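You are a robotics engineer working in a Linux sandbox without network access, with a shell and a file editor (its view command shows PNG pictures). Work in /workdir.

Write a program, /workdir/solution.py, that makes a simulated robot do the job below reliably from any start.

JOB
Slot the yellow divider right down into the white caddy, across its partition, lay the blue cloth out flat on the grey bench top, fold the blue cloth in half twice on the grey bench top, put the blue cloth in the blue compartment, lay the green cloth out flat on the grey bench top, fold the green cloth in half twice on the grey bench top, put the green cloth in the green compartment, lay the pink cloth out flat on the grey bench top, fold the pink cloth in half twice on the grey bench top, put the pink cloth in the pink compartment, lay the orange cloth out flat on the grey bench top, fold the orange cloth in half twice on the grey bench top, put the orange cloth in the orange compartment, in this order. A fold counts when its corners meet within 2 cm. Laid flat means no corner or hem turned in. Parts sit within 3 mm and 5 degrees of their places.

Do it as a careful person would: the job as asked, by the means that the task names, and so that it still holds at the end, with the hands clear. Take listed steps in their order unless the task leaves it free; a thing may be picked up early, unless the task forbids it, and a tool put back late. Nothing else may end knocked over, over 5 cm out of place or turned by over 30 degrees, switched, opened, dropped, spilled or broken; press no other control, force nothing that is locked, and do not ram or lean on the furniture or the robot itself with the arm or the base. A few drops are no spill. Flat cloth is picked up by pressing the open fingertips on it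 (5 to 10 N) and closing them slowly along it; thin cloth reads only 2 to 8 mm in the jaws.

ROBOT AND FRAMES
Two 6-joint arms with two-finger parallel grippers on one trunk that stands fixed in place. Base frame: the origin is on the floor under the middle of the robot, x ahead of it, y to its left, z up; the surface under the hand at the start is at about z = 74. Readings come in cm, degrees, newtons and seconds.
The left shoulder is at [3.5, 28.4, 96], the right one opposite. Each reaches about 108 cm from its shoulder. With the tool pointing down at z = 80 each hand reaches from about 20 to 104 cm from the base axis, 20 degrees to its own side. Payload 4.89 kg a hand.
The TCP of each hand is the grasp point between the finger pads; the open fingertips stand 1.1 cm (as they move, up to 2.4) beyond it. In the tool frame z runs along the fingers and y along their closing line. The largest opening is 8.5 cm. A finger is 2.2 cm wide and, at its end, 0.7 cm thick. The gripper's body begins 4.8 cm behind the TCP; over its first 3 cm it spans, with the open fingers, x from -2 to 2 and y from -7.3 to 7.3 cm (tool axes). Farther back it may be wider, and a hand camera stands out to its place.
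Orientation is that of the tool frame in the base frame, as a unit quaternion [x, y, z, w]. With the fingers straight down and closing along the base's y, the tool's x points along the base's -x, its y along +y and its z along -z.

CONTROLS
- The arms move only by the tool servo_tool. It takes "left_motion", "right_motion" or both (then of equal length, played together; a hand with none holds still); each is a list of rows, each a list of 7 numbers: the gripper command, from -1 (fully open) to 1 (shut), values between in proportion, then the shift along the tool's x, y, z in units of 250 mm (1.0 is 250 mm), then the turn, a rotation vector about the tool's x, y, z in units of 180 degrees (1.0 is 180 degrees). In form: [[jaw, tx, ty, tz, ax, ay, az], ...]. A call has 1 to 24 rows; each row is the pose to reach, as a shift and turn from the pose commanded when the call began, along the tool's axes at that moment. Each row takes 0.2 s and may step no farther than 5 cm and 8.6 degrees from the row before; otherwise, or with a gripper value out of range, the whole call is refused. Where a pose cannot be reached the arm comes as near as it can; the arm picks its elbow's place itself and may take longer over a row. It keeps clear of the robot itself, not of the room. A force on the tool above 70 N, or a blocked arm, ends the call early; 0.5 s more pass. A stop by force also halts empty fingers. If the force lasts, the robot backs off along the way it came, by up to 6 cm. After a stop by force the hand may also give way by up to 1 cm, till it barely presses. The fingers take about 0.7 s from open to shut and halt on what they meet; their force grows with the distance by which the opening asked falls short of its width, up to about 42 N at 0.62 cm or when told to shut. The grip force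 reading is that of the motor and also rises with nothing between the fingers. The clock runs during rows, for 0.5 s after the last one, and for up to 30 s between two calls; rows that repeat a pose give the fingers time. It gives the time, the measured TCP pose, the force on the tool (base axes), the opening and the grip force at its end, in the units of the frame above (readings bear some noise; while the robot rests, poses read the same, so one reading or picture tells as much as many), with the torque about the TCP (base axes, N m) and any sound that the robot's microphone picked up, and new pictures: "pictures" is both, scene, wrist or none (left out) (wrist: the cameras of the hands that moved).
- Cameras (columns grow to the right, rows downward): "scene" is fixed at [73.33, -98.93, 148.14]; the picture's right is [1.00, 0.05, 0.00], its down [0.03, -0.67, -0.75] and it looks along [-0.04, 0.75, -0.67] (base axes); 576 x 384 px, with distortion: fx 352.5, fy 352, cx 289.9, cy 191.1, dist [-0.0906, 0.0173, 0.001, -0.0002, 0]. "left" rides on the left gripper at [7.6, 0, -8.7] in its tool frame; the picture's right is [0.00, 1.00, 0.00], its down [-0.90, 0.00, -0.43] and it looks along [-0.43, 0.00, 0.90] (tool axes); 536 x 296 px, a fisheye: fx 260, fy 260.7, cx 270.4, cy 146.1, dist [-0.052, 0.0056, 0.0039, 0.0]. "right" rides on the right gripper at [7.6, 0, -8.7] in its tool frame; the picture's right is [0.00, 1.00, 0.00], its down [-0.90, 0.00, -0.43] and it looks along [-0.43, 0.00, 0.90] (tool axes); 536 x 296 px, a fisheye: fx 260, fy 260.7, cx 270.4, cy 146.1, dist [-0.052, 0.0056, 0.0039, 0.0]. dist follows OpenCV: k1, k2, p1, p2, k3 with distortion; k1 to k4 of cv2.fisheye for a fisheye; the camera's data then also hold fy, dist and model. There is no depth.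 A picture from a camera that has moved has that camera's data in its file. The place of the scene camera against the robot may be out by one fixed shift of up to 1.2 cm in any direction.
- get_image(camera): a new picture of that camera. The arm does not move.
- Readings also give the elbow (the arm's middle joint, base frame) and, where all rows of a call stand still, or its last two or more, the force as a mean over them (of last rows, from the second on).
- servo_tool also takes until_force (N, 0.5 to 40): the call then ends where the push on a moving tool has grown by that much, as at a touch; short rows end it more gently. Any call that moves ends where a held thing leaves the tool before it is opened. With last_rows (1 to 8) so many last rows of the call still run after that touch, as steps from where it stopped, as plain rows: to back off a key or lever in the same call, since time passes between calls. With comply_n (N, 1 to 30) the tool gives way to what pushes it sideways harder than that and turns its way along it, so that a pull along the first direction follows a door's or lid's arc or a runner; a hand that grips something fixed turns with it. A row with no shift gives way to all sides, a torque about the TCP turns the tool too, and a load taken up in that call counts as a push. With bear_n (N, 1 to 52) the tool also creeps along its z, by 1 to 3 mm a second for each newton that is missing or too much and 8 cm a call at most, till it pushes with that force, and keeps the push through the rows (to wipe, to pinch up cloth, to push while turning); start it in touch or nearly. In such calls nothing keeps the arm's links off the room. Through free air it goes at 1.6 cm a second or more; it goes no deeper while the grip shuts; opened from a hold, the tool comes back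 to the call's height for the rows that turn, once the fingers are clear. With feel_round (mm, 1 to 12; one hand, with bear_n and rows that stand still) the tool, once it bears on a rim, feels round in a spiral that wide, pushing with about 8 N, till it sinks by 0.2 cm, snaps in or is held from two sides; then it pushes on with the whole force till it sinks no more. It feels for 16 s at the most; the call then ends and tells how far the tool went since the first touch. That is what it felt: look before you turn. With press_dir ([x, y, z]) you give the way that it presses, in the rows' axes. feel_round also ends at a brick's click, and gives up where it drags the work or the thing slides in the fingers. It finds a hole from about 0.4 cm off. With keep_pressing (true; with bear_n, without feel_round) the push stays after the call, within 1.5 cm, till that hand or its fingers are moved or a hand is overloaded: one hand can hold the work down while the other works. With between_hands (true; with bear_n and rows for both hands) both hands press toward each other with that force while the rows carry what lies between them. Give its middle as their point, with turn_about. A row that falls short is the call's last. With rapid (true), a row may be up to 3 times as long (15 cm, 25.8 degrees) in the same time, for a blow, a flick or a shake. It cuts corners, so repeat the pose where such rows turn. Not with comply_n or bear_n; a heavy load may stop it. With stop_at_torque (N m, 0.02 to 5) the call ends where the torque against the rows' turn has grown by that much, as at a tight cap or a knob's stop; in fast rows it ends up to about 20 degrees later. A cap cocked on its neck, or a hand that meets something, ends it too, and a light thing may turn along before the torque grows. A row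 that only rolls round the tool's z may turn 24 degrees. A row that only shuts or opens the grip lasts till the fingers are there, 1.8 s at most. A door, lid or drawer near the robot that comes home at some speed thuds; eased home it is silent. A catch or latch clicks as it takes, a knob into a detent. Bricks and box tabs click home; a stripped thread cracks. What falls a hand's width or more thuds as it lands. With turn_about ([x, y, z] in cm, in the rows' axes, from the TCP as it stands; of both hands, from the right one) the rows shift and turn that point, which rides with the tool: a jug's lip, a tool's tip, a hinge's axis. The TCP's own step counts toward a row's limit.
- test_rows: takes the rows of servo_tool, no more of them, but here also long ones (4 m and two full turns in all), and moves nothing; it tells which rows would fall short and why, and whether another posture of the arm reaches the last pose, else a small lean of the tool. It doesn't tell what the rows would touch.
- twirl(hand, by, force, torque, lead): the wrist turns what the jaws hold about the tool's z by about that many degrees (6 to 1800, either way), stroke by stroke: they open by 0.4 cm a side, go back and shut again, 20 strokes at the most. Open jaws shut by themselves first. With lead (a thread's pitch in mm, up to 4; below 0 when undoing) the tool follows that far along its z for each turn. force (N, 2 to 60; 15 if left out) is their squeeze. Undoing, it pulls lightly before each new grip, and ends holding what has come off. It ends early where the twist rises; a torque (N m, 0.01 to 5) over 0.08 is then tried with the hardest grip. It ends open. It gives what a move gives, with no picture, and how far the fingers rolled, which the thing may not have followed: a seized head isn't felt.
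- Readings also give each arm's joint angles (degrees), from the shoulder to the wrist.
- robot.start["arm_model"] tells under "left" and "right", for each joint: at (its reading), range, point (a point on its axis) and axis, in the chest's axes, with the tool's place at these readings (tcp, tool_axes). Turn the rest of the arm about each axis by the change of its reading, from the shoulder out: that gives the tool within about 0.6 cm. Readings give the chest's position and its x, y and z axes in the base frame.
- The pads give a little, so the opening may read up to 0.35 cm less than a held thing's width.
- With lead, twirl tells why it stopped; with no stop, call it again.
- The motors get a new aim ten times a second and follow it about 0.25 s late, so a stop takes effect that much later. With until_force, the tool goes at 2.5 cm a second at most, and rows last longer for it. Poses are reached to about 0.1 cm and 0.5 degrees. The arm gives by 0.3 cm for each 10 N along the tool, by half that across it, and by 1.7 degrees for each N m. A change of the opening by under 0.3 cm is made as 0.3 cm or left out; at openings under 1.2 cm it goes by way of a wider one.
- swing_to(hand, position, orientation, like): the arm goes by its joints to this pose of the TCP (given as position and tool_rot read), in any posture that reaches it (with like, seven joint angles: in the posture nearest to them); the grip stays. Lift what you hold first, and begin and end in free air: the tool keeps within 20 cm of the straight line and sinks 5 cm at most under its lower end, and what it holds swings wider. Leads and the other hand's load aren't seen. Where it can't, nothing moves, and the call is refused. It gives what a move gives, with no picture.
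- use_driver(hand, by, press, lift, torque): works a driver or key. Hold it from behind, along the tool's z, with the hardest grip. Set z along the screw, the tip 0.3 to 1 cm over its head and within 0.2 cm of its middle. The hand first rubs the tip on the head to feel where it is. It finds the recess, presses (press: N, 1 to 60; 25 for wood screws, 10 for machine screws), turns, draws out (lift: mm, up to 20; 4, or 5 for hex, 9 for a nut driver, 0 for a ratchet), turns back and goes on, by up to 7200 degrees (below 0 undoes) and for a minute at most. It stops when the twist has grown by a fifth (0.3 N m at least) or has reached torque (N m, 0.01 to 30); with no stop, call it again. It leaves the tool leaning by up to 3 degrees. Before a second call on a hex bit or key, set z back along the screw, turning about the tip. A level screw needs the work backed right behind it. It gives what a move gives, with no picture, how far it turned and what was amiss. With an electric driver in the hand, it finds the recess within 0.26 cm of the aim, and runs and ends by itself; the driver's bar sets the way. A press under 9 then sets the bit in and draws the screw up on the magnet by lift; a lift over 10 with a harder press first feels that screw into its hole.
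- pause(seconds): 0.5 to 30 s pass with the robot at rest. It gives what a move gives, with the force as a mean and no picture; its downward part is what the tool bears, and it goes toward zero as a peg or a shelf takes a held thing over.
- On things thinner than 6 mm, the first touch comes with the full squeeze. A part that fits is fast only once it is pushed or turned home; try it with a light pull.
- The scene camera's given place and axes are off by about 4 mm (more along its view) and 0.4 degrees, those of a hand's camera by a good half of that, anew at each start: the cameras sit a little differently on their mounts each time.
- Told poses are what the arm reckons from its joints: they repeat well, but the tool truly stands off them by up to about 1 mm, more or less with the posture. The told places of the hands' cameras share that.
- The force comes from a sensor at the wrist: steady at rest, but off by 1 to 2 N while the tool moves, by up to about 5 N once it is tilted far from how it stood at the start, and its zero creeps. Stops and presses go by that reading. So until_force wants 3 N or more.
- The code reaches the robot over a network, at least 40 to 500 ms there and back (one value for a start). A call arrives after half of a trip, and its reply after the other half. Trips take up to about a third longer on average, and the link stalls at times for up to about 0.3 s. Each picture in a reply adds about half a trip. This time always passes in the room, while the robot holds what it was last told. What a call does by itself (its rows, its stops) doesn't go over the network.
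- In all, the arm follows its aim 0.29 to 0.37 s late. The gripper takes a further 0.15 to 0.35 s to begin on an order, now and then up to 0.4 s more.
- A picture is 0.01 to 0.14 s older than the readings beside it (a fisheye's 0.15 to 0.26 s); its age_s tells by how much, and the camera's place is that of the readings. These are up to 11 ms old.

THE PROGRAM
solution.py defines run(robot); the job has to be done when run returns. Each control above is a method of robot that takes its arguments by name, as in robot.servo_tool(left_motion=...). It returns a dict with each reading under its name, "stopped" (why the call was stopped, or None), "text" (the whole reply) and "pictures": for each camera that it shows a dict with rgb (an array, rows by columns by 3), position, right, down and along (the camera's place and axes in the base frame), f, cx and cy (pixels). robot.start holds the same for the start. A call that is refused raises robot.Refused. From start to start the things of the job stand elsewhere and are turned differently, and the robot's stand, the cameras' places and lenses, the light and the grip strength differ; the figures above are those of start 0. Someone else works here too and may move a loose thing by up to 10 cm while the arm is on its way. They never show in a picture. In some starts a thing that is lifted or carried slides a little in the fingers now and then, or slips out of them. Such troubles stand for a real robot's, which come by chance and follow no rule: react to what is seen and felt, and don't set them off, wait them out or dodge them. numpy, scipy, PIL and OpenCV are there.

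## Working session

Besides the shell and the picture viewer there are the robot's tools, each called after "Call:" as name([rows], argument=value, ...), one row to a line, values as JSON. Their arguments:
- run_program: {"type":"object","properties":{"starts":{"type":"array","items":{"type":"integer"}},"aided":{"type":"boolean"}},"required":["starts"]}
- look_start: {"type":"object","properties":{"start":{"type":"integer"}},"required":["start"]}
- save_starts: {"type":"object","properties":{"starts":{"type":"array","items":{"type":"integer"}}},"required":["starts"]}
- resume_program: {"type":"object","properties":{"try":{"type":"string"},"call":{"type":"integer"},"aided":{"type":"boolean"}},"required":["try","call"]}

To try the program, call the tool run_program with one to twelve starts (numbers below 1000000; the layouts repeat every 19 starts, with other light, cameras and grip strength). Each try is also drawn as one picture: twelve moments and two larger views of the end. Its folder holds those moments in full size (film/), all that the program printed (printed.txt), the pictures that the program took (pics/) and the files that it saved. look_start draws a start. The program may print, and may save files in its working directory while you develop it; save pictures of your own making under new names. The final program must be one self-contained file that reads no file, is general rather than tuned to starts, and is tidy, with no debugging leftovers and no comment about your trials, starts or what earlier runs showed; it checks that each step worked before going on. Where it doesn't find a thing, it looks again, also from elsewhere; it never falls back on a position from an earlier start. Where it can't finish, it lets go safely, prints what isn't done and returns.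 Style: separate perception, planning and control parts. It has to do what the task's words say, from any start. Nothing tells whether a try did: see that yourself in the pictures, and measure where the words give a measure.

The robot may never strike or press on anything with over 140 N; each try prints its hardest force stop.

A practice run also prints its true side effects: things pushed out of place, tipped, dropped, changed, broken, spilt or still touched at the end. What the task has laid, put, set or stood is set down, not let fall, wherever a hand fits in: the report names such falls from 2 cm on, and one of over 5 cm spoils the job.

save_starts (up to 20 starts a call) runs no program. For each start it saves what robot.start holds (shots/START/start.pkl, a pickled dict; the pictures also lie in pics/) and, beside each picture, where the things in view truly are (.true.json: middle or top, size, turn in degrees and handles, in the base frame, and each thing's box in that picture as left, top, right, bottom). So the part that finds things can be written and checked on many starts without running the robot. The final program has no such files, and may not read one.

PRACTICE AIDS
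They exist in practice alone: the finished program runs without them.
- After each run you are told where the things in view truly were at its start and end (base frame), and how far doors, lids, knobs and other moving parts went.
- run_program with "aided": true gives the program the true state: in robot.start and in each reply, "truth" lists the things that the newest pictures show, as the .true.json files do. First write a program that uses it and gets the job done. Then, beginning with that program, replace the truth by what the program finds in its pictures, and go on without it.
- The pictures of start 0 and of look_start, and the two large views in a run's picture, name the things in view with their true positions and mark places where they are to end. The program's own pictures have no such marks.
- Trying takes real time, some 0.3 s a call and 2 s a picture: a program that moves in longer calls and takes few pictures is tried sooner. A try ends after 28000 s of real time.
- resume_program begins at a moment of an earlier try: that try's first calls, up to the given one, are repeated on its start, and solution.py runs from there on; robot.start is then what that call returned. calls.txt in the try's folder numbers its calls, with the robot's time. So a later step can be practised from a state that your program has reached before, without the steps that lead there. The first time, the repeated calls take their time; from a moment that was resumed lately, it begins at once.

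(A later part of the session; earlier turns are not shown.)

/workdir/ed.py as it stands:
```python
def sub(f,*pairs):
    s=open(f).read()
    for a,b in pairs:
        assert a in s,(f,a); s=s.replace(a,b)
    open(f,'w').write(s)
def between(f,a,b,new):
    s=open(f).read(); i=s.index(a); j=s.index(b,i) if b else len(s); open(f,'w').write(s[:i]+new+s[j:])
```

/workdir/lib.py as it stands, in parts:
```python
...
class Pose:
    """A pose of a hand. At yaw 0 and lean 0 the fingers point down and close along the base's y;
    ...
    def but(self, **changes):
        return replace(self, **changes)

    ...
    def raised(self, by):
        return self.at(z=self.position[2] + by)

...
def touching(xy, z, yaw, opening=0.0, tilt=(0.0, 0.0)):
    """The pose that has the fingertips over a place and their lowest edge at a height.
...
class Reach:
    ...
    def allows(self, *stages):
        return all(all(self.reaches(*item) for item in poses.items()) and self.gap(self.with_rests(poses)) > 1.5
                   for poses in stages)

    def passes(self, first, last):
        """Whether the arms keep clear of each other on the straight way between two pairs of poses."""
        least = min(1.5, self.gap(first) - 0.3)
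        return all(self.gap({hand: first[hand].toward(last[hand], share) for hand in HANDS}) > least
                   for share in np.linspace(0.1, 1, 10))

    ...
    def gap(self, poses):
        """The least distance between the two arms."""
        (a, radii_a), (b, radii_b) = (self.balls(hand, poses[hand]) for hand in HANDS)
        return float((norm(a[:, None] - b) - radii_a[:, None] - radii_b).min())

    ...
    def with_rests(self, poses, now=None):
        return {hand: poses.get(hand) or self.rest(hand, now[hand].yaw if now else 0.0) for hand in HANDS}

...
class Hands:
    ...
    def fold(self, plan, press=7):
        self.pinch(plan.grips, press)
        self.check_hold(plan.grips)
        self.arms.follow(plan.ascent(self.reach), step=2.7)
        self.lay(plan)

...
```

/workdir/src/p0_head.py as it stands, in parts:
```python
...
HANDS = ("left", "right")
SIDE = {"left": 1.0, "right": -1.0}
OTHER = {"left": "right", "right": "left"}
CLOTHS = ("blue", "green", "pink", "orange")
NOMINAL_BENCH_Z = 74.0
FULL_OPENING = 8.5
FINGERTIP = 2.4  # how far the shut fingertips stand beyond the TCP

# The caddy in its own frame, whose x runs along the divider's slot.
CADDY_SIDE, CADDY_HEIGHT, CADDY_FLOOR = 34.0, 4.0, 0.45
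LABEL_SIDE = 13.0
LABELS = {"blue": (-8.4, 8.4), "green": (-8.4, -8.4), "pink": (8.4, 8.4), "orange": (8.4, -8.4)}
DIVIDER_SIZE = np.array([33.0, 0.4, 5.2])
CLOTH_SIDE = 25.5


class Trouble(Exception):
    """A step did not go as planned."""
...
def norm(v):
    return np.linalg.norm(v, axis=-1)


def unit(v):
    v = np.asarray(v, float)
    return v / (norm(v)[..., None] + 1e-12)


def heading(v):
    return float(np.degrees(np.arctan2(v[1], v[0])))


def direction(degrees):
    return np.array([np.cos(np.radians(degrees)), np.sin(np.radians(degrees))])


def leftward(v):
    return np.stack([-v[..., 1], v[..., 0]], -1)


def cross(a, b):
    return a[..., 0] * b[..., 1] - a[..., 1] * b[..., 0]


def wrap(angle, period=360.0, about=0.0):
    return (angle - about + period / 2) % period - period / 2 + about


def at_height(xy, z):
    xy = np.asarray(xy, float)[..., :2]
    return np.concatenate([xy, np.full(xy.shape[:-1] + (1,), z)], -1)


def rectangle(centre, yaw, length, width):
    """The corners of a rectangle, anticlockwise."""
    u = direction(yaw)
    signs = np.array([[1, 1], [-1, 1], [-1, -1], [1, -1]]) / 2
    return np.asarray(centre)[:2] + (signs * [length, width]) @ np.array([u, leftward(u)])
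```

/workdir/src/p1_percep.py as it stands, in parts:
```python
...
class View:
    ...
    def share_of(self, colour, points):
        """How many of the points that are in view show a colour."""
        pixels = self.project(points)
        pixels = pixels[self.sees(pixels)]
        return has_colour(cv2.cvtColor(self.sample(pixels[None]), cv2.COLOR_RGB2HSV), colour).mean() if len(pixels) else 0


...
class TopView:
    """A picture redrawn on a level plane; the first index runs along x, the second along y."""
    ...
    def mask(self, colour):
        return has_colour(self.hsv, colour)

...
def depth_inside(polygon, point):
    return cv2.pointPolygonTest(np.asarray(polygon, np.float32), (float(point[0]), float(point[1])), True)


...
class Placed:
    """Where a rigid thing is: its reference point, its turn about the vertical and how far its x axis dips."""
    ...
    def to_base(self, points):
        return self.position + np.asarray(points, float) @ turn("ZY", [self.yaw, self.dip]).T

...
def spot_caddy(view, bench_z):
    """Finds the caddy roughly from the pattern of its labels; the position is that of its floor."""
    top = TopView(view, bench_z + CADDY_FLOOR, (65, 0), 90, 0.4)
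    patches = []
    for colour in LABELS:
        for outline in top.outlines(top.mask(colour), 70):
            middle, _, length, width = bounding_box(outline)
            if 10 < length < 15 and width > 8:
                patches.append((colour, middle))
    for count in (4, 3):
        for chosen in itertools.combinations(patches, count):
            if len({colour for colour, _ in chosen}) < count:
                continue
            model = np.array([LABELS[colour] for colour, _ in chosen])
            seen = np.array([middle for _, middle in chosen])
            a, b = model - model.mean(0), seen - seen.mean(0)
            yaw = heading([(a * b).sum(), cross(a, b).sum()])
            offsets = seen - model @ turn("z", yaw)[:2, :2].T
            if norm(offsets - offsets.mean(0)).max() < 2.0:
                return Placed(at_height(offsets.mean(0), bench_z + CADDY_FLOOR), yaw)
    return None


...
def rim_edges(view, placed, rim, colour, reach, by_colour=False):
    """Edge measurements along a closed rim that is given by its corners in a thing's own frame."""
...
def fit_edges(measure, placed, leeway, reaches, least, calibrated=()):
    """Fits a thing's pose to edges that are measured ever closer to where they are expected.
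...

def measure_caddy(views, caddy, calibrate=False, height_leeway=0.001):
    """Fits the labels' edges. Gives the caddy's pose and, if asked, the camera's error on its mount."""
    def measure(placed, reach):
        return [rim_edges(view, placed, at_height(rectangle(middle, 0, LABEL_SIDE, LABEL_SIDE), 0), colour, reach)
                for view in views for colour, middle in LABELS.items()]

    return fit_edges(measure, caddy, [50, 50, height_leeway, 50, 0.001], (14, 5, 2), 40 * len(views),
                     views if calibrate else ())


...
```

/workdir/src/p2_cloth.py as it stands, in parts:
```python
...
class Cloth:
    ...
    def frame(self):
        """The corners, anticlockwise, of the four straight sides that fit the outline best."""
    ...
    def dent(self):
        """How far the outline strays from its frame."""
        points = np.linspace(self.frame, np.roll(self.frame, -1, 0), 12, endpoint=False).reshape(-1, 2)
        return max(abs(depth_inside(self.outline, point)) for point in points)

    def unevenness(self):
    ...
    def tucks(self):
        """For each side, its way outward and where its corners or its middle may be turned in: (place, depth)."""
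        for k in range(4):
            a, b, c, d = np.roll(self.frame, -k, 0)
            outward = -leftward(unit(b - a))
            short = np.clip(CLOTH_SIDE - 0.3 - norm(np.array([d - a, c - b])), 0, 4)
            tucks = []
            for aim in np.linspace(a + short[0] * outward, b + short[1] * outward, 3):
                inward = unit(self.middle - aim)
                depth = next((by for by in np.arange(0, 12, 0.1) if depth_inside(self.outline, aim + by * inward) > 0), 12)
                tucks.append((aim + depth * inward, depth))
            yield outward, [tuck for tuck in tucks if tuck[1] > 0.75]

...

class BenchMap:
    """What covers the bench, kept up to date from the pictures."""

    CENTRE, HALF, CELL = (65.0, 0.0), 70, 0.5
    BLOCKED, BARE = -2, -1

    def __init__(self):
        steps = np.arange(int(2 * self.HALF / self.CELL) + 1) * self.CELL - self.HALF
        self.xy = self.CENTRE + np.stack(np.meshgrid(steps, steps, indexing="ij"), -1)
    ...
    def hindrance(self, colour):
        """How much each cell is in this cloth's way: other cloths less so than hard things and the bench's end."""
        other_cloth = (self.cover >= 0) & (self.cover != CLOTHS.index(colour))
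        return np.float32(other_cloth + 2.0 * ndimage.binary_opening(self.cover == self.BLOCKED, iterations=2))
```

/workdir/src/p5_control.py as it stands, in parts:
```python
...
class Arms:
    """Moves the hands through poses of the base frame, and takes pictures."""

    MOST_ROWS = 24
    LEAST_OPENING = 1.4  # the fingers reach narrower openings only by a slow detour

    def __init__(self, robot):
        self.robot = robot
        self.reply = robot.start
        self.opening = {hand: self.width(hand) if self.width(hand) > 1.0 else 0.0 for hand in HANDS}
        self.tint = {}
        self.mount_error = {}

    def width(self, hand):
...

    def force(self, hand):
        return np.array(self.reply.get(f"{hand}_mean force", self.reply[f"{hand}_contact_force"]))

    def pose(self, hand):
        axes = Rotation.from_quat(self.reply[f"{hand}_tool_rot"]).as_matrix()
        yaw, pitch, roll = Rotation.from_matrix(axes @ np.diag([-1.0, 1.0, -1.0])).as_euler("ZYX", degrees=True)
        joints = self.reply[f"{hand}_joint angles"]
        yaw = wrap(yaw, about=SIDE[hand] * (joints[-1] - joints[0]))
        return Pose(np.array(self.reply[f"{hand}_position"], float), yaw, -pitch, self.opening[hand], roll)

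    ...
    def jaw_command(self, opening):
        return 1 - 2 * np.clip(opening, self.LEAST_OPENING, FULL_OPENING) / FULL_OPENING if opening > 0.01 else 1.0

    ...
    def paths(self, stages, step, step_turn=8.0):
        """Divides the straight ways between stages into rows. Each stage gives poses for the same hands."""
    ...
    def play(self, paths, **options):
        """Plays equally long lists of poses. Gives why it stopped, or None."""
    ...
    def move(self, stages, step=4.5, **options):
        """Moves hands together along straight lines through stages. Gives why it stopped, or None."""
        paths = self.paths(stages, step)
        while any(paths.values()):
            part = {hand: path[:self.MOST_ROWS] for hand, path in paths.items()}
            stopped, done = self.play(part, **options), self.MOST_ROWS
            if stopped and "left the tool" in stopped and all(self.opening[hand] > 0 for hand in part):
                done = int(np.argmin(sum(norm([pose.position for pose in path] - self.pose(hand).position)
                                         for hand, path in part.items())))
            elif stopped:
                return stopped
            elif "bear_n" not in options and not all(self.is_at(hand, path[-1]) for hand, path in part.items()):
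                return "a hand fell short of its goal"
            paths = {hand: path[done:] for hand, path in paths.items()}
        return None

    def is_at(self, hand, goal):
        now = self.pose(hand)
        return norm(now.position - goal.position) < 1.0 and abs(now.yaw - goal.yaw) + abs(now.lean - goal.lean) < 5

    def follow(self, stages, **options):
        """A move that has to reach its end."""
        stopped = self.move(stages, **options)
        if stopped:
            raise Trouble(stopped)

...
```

```bash
cd /workdir && mkdir -p old && cp -r src old/src_before_rewrite && cat > /tmp/ed1.py <<'EOF'
from ed import *
sub('src/p0_head.py',
 ('CLOTH_SIDE = 25.5\n', 'STAND_SIZE = (22.0, 5.0)\nCLOTH_SIDE = 25.5\n'),
 ('FULL_OPENING = 8.5\n', 'FULL_OPENING = 8.5\nLEAST_OPENING = 1.4  # the fingers reach narrower openings only by a slow detour\n'))
sub('src/p1_percep.py',
 ('if 10 < length < 15 and width > 8:', 'if 10 < length < 17.5 and width > 8:'),
 ('''def measure_caddy(views, caddy, calibrate=False, height_leeway=0.001):
    """Fits the labels' edges. Gives the caddy's pose and, if asked, the camera's error on its mount."""
    def measure(placed, reach):
        return [rim_edges(view, placed, at_height(rectangle(middle, 0, LABEL_SIDE, LABEL_SIDE), 0), colour, reach)
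                for view in views for colour, middle in LABELS.items()]

    return fit_edges(measure, caddy, [50, 50, height_leeway, 50, 0.001], (14, 5, 2), 40 * len(views),
                     views if calibrate else ())
''', '''def on_label(colour, side):
    """The corners of a square about a label's middle, in the caddy's frame."""
    return at_height(rectangle(LABELS[colour], 0, side, side), 0)


def measure_caddy(views, caddy, colours=CLOTHS, calibrate=False, height_leeway=0.001):
    """Fits the edges of some labels. Gives the caddy's pose and, if asked, the camera's error on its mount."""
    def measure(placed, reach):
        return [rim_edges(view, placed, on_label(colour, LABEL_SIDE), colour, reach)
                for view in views for colour in colours]

    return fit_edges(measure, caddy, [50, 50, height_leeway, 50, 0.001], (14, 5, 2), 40 * len(views),
                     views if calibrate else ())


def label_in_place(view, caddy, colour):
    return view.share_of(colour, caddy.to_base(along_sides(on_label(colour, LABEL_SIDE - 1.6), 10))) > 0.76


def label_covered(view, caddy, colour):
    """Whether a cloth of the label's own colour hides its lettering."""
    points = np.vstack([along_sides(on_label(colour, side), 10) for side in (1, 3, 5, 7)])
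    return view.share_of(colour, caddy.to_base(points)) > 0.96
'''))
sub('src/p0_head.py', ('''    return np.asarray(centre)[:2] + (signs * [length, width]) @ np.array([u, leftward(u)])
''','''    return np.asarray(centre)[:2] + (signs * [length, width]) @ np.array([u, leftward(u)])


def along_sides(polygon, count):
    """So many evenly spaced points on each side of a polygon."""
    return np.vstack(np.linspace(polygon, np.roll(polygon, -1, 0), count, endpoint=False))
'''))
sub('src/p2_cloth.py',
 ('''        points = np.linspace(self.frame, np.roll(self.frame, -1, 0), 12, endpoint=False).reshape(-1, 2)
        return max(abs(depth_inside(self.outline, point)) for point in points)
''','''        return max(abs(depth_inside(self.outline, point)) for point in along_sides(self.frame, 12))
'''),
 ('''        """For each side, its way outward and where its corners or its middle may be turned in: (place, depth)."""
''','''        """For each side, its way outward and how far its ends and its middle may be turned in: (place, depth)."""
'''),
 ('yield outward, [tuck for tuck in tucks if tuck[1] > 0.75]','yield outward, tucks'))
between('src/p2_cloth.py','class BenchMap:',None,'''def places_in_caddy(view, caddy, colour):
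    """The places, clear of the caddy's walls, that show a cloth's colour; those off its own label first."""
    places = [place for label in sorted(LABELS, key=lambda label: label == colour) for place in on_label(label, 5)]
    return [caddy.to_base(place) for place in places
            if view.share_of(colour, caddy.to_base(at_height(along_sides(rectangle(place, 0, 3, 3), 3), 0.5))) > 0.8]


class BenchMap:
    """What covers the bench, kept up to date from the pictures."""

    CENTRE, HALF, CELL = (65.0, 0.0), 70, 0.5

    def __init__(self):
        steps = np.arange(int(2 * self.HALF / self.CELL) + 1) * self.CELL - self.HALF
        self.xy = self.CENTRE + np.stack(np.meshgrid(steps, steps, indexing="ij"), -1)
        self.known, self.blocked = np.zeros((2, len(steps), len(steps)), bool)
        self.cloths = {colour: self.known.copy() for colour in CLOTHS}
        self.solids = {}  # the outlines of the caddy and of the divider's stand

    def cells(self, polygon):
        points = np.round((polygon - self.xy[0, 0]) / self.CELL).astype(np.int32)[:, ::-1]
        return cv2.fillPoly(np.zeros(self.known.shape, np.uint8), [points.copy()], 1) > 0

    def update(self, view, bench_z):
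        top = TopView(view, bench_z, self.CENTRE, self.HALF, self.CELL)
        seen = top.seen & (norm(self.xy - view.position[:2]) < view.position[2] - bench_z)
        self.known |= seen
        bare, outside = seen.copy(), ~self.cells(self.solids["caddy"])
        for colour, layer in self.cloths.items():
            cloth = ndimage.binary_opening(top.mask(colour) & outside, iterations=2)
            layer[seen] = ndimage.binary_fill_holes(ndimage.binary_dilation(cloth, iterations=2))[seen]
            bare &= ~layer
        self.blocked[bare] = ((top.hsv[..., 1] > 0.14) | (top.hsv[..., 2] < 0.64))[bare]

    def place_of(self, colour):
        patches, count = ndimage.label(self.cloths[colour])
        sizes = np.bincount(patches.ravel())[1:] * self.CELL ** 2
        return self.xy[patches == 1 + np.argmax(sizes)].mean(0) if count and sizes.max() > 30 else None

    def forget(self, colour):
        self.cloths[colour][:] = False

    def cloths_in(self, polygon):
        inside = self.cells(polygon)
        return [colour for colour, layer in self.cloths.items() if layer[inside].sum() * self.CELL ** 2 > 25]


class Room:
    """What is in one cloth's way on the bench: other cloths less so than hard things and the bench's end."""

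    def __init__(self, bench, colour):
        self.bench = bench
        hard = [ndimage.binary_opening(bench.blocked | ~bench.known, iterations=2), *map(bench.cells, bench.solids.values())]
        soft = [layer for other, layer in bench.cloths.items() if other != colour]
        self.hindrance = np.float32(np.any(soft, 0) + 2.0 * np.any(hard, 0))

    def crowding(self, polygon):
        return self.hindrance[self.bench.cells(polygon)].sum() * self.bench.CELL ** 2

    def fingers_fit(self, place):
        return all(depth_inside(outline, place) < -3.2 for outline in self.bench.solids.values())


''')
EOF
PYTHONPATH=. python3 /tmp/ed1.py
cat > src/p4_clothplan.py <<'EOF'
# ---- handling the divider --------------------------------------------------------------

DIVIDER_GRIP = np.array([-1.9, 0.0, 2.3])  # beside the middle, so that the fingers clear the partition


def divider_grip(divider, opening=0.0):
    return Pose(divider.to_base(DIVIDER_GRIP), divider.yaw, -divider.dip, opening)


def divider_seat(caddy):
    return Placed(caddy.to_base([0, 0, DIVIDER_SIZE[2] / 2]), wrap(caddy.yaw, 180))


def slotting(seat, doubt):
    """The hand's poses that work the divider in: one end first, weaving so that it finds slots and notches.

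    With more doubt it begins higher and weaves wider.
    """
    rim = CADDY_HEIGHT - CADDY_FLOOR
    along, across, about_end = (1 + doubt / 2) * np.array([[0.3, 0, 0, 0, 0], [0, 0.3, 0, 0, 0], [0, 0.25, 0, -0.87, 0]])

    def weave(first, last, swing, count):
        return [(x, 0, z, 0, dip) + (-1) ** k * swing for k, (x, z, dip) in enumerate(np.linspace(first, last, count))]

    points = [(-0.4, 0, rim + 2.4 + 2 * doubt, 0, 5),
              *weave((-0.4, rim + 1.6 + 2 * doubt, 5), (-0.4, rim + 0.7, 5), across, 8),
              *weave((-0.2, rim + 0.6, 5), (0.5, rim + 0.3, 5), across / 2, 4),
              *weave((0.5, rim + 0.1, 4), (0.5, rim - 0.5, 2.2), about_end, 6),
              *weave((0.5, rim - 0.5, 2), (0.5, rim / 2 + 0.4, 0), about_end, 10),
              *weave((0, rim / 2 + 0.15, 0), (0, rim / 2 - 0.3, 0), along, 5), (0, 0, rim / 2 - 0.6, 0, 0), (0, 0, -0.4, 0, 0)]
    return [divider_grip(Placed(seat.to_base(point[:3]), seat.yaw + point[3], point[4])) for point in points]


# ---- handling cloth --------------------------------------------------------------------

IN_JAWS = 1.7  # how much of a pinched cloth is drawn up between the fingers
HEM = 2.3  # how far from its edge a cloth is pinched
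FOLDED_DROP = 10.3  # how far a twice folded cloth hangs below the fingertips


@dataclass(frozen=True)
class Track:
    """A straight way over a surface for one hand, or for two side by side."""
    origin: np.ndarray
    way: np.ndarray
    yaws: dict
    sense: float = 0.0  # 1 where the left hand keeps to the left of the way, -1 where the right one does
    span: float = 0.0
    splay: float = 0.0  # how far two hands lean away from each other

    def at(self, along, height, tilt=0.0, opening=0.0):
        """The hands' poses at a point of the track; with a positive tilt the wrists go ahead."""
        poses = {}
        for hand, yaw in self.yaws.items():
            outward = self.sense * SIDE[hand] * leftward(self.way)
            xy = self.origin[:2] + along * self.way + outward * self.span / 2
            poses[hand] = touching(xy, self.origin[2] + height, yaw, opening, tilt * self.way + self.splay * outward)
        return poses

    def moved(self, middle, by, ahead):
        """The track turned by an angle, with its origin so far ahead of a place."""
        way = direction(heading(self.way) + by)
        return replace(self, origin=middle + ahead * at_height(way, 0), way=way,
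                       yaws={hand: yaw + by for hand, yaw in self.yaws.items()})

    def spanning(self, span):
        return replace(self, span=span, splay=float(np.clip(2 * (19 - span), 0, 16)))


@dataclass(frozen=True)
class Laying:
    """How a cloth is taken up, hung from the hands and laid down along a track, up to the track's origin."""
    grips: dict
    track: Track
    free: float  # how far the cloth hangs below the fingertips
    drag: float  # how far its end is drawn over the surface
    tilt: float
    height: float = 0.3

    def turned(self, way):
        """How a direction in the cloth lies once the cloth has been laid down."""
        hand, grip = next(iter(self.grips.items()))
        return direction(heading(way) + self.track.yaws[hand] - grip.yaw)

    def hanging(self, clearance=2.5):
        return self.track.at(-self.free - self.drag - 2, self.free + clearance)

    def ascent(self, reach):
        lifts = [{hand: pose.raised(share * (self.free + 1.5)).but(opening=0.0) for hand, pose in self.grips.items()}
                 for share in (1, 0.75, 0.5, 0.25)]
        return [next(filter(reach.allows, lifts), lifts[-1]), self.hanging()]

    def descent(self):
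        at, free = self.track.at, self.free
        return [at(-free - self.drag, free), at(-free - self.drag / 2, free - 1.5), at(-free, free - 3),
                at(-1.5, 3, self.tilt), at(0, self.height, self.tilt)]

    def retreat(self, opening):
        return self.track.at(0.3 + self.tilt / 12, self.height + 3.6 - self.tilt / 16, self.tilt, opening)

    def landmarks(self, reach):
        return [self.grips, *self.ascent(reach), self.descent()[-1], self.retreat(2.4)]

    def suits(self, reach):
        stages = [reach.with_rests(stage) for stage in self.landmarks(reach)]
        return reach.allows(*stages) and reach.passes(*stages[1:3])


@dataclass(frozen=True)
class Stowing(Laying):
    """A laying that begins with a clamp on a folded cloth's crease and leads over the caddy's walls."""
    crease: Track = None

    def ascent(self, reach):
        clearance = DIVIDER_SIZE[2] + 3
        return [self.crease.at(-4, self.free), self.crease.at(-4, self.free + clearance), self.hanging(clearance)]

    def descent(self):
        return [self.hanging(), *super().descent()]


@dataclass(frozen=True)
class Smoothing:
    """How one hand pins a cloth while the other sweeps outward over a track's origin, where it is turned in."""
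    pin: dict
    track: Track
    depth: float

    def start(self, height):
        return {**{hand: pose.raised(height) for hand, pose in self.pin.items()}, **self.sweep(height)[0]}

    def sweep(self, height=0.2):
        return [self.track.at(along, height, 0, LEAST_OPENING) for along in (-self.depth - 3.5, self.depth + 2)]

    def landmarks(self, reach):
        return [self.start(7), self.start(0), {**self.pin, **self.sweep()[1]}]

    def suits(self, reach):
        return reach.allows(*self.landmarks(reach))


def in_order(options):
    return [plan for _, plan in sorted(options, key=lambda option: option[0])]


def work_spot(room, reach):
    """The place with the most room for the flat cloth where both hands can work on it."""
    xy, cell = room.bench.xy, room.bench.CELL
    steps = np.arange(-20, 20.1, cell)
    margin = np.maximum(abs(steps)[:, None], abs(steps)) - CLOTH_SIDE / 2
    crowding = cv2.filter2D(room.hindrance, -1, np.float32(np.exp(-np.maximum(margin - 1, 0) / 2)))
    cost = crowding * cell ** 2 + 0.04 * norm(xy - [55, 0]) ** 2
    near = norm(xy - [55, 0]) < 30
    for spot in at_height(xy[near][np.argsort(cost[near])[::5]], reach.bench_z):
        track = Track(spot, direction(0), {"left": -90, "right": 90}, 1, 20)
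        if reach.allows(track.at(CLOTH_SIDE / 2 + 6, CLOTH_SIDE)):
            return spot
    raise Trouble("there is no room on the bench")


def bite(corner, forward, z):
    """Where to pinch beside a corner so as to hold one of its sides level, the way that side runs, and the way in."""
    side = corner.ahead if forward else corner.behind
    inward = leftward(side) if forward else -leftward(side)
    other = corner.behind if forward else corner.ahead
    narrowing = np.clip(HEM * (other @ side) / max(other @ inward, 0.3), -0.5, 2.0)
    return at_height(corner.tip + (2.8 + narrowing) * side + HEM * inward, z), side, inward


def two_hand_spreads(bites, spot, reach, room):
    """The ways to spread a cloth by the hem between two bites, the easiest first."""
    free = CLOTH_SIDE - HEM - IN_JAWS
    options = []
    for sense, flips, lean in itertools.product((1, -1), ((0, 0), (0, 1), (1, 0)), (0, 10, 18)):
        held = dict(zip(HANDS, bites[::sense]))
        chord = held["right"][0] - held["left"][0]
        swing = wrap(heading(chord) + 90)
        yaws = {hand: SIDE[hand] * (180 * flip - 90) for hand, flip in zip(HANDS, flips)}
        track = Track(spot, np.array([sense, 0.0]), yaws, sense).spanning(np.clip(norm(chord) - 1.5, 9, 19))
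        grips = {}
        for hand, (place, side, _) in held.items():
            yaw = yaws[hand] + swing + wrap(heading(side) - heading(SIDE[hand] * chord))
            grips[hand] = touching(place, place[2], yaw, 3.6, -lean * direction(yaw) * (direction(yaw) @ side))
        if abs(swing) < 125 and reach.allows(grips):
            cost = abs(swing) + 60 * sum(flips) + 2 * lean + 15 * sense - 8 * min(reach.gap(grips), 5)
            options += [(cost - 3 * tilt - 8 * drag, Laying(grips, track.moved(spot, 0, free - CLOTH_SIDE / 2), free, drag, tilt))
                        for tilt, drag in itertools.product((40, 25), (7, 4))]
    return in_order(options)


def one_hand_spreads(bites, spot, reach, room):
    """The ways to hang a cloth from one of some bites and lay it down again, the easiest first."""
    half = CLOTH_SIDE / np.sqrt(2)
    free = 2 * half - HEM - IN_JAWS - 1
    beds = [(spot + [0, shift, 0], bearing) for bearing in (-115, -90, -65, 65, 90, 115) for shift in (-5, 0, 5, 10)]
    costs = [room.crowding(rectangle(middle, bearing, 2 * half + 12, 20)) + norm(middle - spot) + abs(abs(bearing) - 90) / 6
             for middle, bearing in beds]
    options = []
    for hand, (place, side, inward), lean, facing in itertools.product(HANDS, bites, (0, 15, -15), (1, -1)):
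        yaw = wrap(heading(facing * side), about=reach.bearing(hand, place))
        grips = {hand: touching(place, place[2], yaw, 3.6, lean * direction(yaw))}
        if reach.allows(grips, {hand: grips[hand].raised(7)}):
            for cost, (middle, bearing) in zip(costs, beds):
                by = wrap(yaw + bearing - heading(inward), about=reach.bearing(hand, middle)) - yaw
                track = Track(middle, inward, {hand: yaw}).moved(middle, by, free - half)
                options.append((cost + abs(by) / 15 + abs(lean), Laying(grips, track, free, 4, 30)))
    return in_order(options)


def pair_promise(cloth, first, second, laid):
    """How likely two corners, anticlockwise in this order, are the two ends of a hem that isn't turned in."""
    chord = second.tip - first.tip
    run = (second.place - first.place) % cloth.perimeter
    bends = [abs(wrap(heading(way) - heading(chord))) for way in (first.ahead, -second.behind)]
    doubt = ((max(norm(chord) - CLOTH_SIDE - 0.5, 0) / 1.5) ** 2 + (max(run - CLOTH_SIDE - 1, 0) / 7) ** 2
             + (max(CLOTH_SIDE - 3 - run, 0) / 3.5) ** 2 + (max(max(bends) - 45, 0) / 30) ** 2)
    if cloth.opened > 0.72:
        doubt += np.clip(CLOTH_SIDE - 1.5 - norm(chord), 0, 3) + 2 * (1 - cross(unit(chord), laid))
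    return np.sqrt(first.promise * second.promise) * (np.exp(-doubt / 2) + 0.02) * (13 < norm(chord) < 33)


def spreads(cloth, spot, reach, room, shunned, laid, most_hands):
    """The ways to open a cloth out, the most promising first.

    They keep off the shunned places. 'laid' is the way that the cloth was last laid down, or zero.
    """
    hull = cv2.convexHull(np.float32(cloth.outline))[:, 0]
    corners, lifted = [], laid.any()
    for corner in cloth.corners():
        promise = corner.promise + (0.15 if lifted else 0.02) * corner.pointed * (depth_inside(hull, corner.tip) < 1)
        promise *= 0.2 ** sum(norm(corner.tip - place) < 5 for place in shunned)
        corners.append(replace(corner, promise=promise / (1 + room.crowding(rectangle(corner.tip, 0, 5, 5)) / 4)))
    choices = [(-corner.promise * (0.03 if lifted else 0.2) * min(norm(corner.tip - cloth.middle) / 14, 1.2),
                (one_hand_spreads, corner, corner)) for corner in corners]
    if most_hands == 2:
        choices += [(-pair_promise(cloth, *pair, laid), (two_hand_spreads, *pair))
                    for pair in itertools.permutations(corners, 2)]
    for planner, first, second in in_order(choice for choice in choices if choice[0] < 0):
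        bites = bite(first, True, reach.bench_z), bite(second, False, reach.bench_z)
        if all(room.fingers_fit(place) for place, _, _ in bites):
            yield from itertools.islice((plan for plan in planner(bites, spot, reach, room) if plan.suits(reach)), 4)


def smoothings(cloth, place, depth, reach, now):
    """The ways to sweep out a place where a cloth's edge is turned in, the easiest first."""
    outward = unit(place - cloth.middle)
    options = []
    for hand, quarter, aside, lean in itertools.product(HANDS, (90, -90), (0, 4, -4, 8, -8), (0, 12, 24)):
        other = OTHER[hand]
        pinned = cloth.middle - 7 * outward + aside * leftward(outward)
        pin = touching(pinned, reach.bench_z, -90 * SIDE[other], LEAST_OPENING, (0, lean * SIDE[other]))
        yaw = wrap(heading(place - pinned) + quarter, about=reach.bearing(hand, place))
        track = Track(at_height(place, reach.bench_z), unit(place - pinned), {hand: yaw})
        if depth_inside(cloth.outline, pinned) > 2.5:
            options.append((abs(yaw - now[hand].yaw) / 10 + 2 * abs(aside) + lean, Smoothing({other: pin}, track, depth)))
    return in_order(options)


def midlines(frame, z, inset):
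    """The tracks that put both hands on a midline of a frame, with their cameras outward."""
    middles = (frame + np.roll(frame, -1, 0)) / 2 - frame.mean(0)
    for to_left, sense in itertools.product(middles, (1, -1)):
        swing = wrap(heading(to_left) - 90)
        if abs(swing) < 100:
            yield Track(at_height(frame.mean(0), z), -sense * leftward(unit(to_left)),
                        {hand: swing - 90 * SIDE[hand] for hand in HANDS}, sense, 2 * (norm(to_left) - inset)), swing


def first_folds(cloth, spot, room, laid):
    """The ways to lift the flat cloth by its midline and lay it down doubled, turned to suit the second fold.

    The half that ends up underneath loses length in the bend, so the pinch lies a little behind the midline.
    """
    free = CLOTH_SIDE / 2 - IN_JAWS
    options = []
    for (line, swing), across, tilt, shift in itertools.product(
            midlines(cloth.frame, spot[2], 1.9), (-75, -60, -45, 45, 60, 75), (35, 20, 5), (0, -5, 5)):
        middle = spot + [0, shift, 0]
        track = line.moved(middle, across - swing, free + 0.7 - CLOTH_SIDE / 4)
        bed = rectangle(middle[:2] - 2 * track.way, heading(track.way), 22, CLOTH_SIDE + 4)
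        cost = (abs(swing) + abs(across - swing) / 4 + abs(abs(across) - 65) - 2 * tilt + 60 * (line.way @ laid)
                + abs(shift) + room.crowding(bed))
        options.append((cost, Laying(line.at(-0.3, 0, 0, 3.4), track, free, 8, tilt, 1.6)))
    return in_order(options)


def second_folds(cloth, spot):
    """The ways to lift the doubled cloth by its short midline and lay it down doubled again."""
    options = []
    for (line, swing), splay in itertools.product(midlines(cloth.frame, spot[2], 2.1), (6, 9, 12, 16, 20)):
        if line.span < CLOTH_SIDE / 2:
            line = replace(line, splay=splay)
            track = line.moved(spot, -swing, FOLDED_DROP + 0.7 - CLOTH_SIDE / 4)
            cost = 5 * splay + abs(swing) + 5 * line.sense * np.sign(spot[0] - 48)
            options.append((cost, Laying(line.at(-0.45, 0.3, 0, 5.3), track, FOLDED_DROP, 8, 0, 0.7)))
    return in_order(options)


def stowings(cloth, laid, open_corner, goal, reach):
    """The ways to take a folded cloth by its crease, which lies the way it was laid, and lay it down about a goal."""
    middles = (cloth.frame + np.roll(cloth.frame, -1, 0)) / 2
    rear, front = middles[np.argmin(middles @ laid)], middles[np.argmax(middles @ laid)]
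    way = unit(front - rear)
    place = at_height(rear + FOLDED_DROP * way, reach.bench_z)
    options = []
    for hand, quarter, side in itertools.product(HANDS, (90, -90), (0, 90, 180, 270)):
        yaw = wrap(heading(way) + quarter, about=reach.bearing(hand, place))
        crease = Track(place, way, {hand: yaw})
        by = wrap(goal.yaw + side + quarter, about=reach.bearing(hand, goal.position)) - yaw
        track = crease.moved(goal.position + at_height(direction(heading(open_corner) + by), 0), by, FOLDED_DROP - 6)
        options.append((abs(by) + abs(yaw) / 4 + norm(goal.position - reach.base[hand]),
                        Stowing(crease.at(2, 0.2, 5, 4.5), track, FOLDED_DROP, 4.5, 0, 1.0, crease)))
    return in_order(options)


EOF
cat > /tmp/ed2.py <<'EOF'
from ed import *
sub('src/p5_control.py',
 ('    LEAST_OPENING = 1.4  # the fingers reach narrower openings only by a slow detour\n',''),
 ('self.LEAST_OPENING','LEAST_OPENING'),
 ('''            elif "bear_n" not in options and not all(self.is_at(hand, path[-1]) for hand, path in part.items()):
''','''            elif "bear_n" not in options and not self.arrive({hand: path[-1] for hand, path in part.items()}, step):
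'''),
 ('''    def follow(self, stages, **options):''','''    def arrive(self, goals, step):
        """Whether the hands are at their goals, or get there at a second go."""
        if not all(self.is_at(*item) for item in goals.items()):
            self.play({hand: path[:self.MOST_ROWS] for hand, path in self.paths([goals] * 2, step).items()})
        return all(self.is_at(*item) for item in goals.items())

    def follow(self, stages, **options):'''),
 ('''    def force(self, hand):
        return np.array(self.reply.get(f"{hand}_mean force", self.reply[f"{hand}_contact_force"]))

''',''))
EOF
PYTHONPATH=. python3 /tmp/ed2.py; grep -n "force(" src/*.py | grep -v "^src/e" | head
```

```text
src/p7_job.py:63:        print("VAR FLOOR", caddy.position[2], floor, self.arms.force(self.hand))
```

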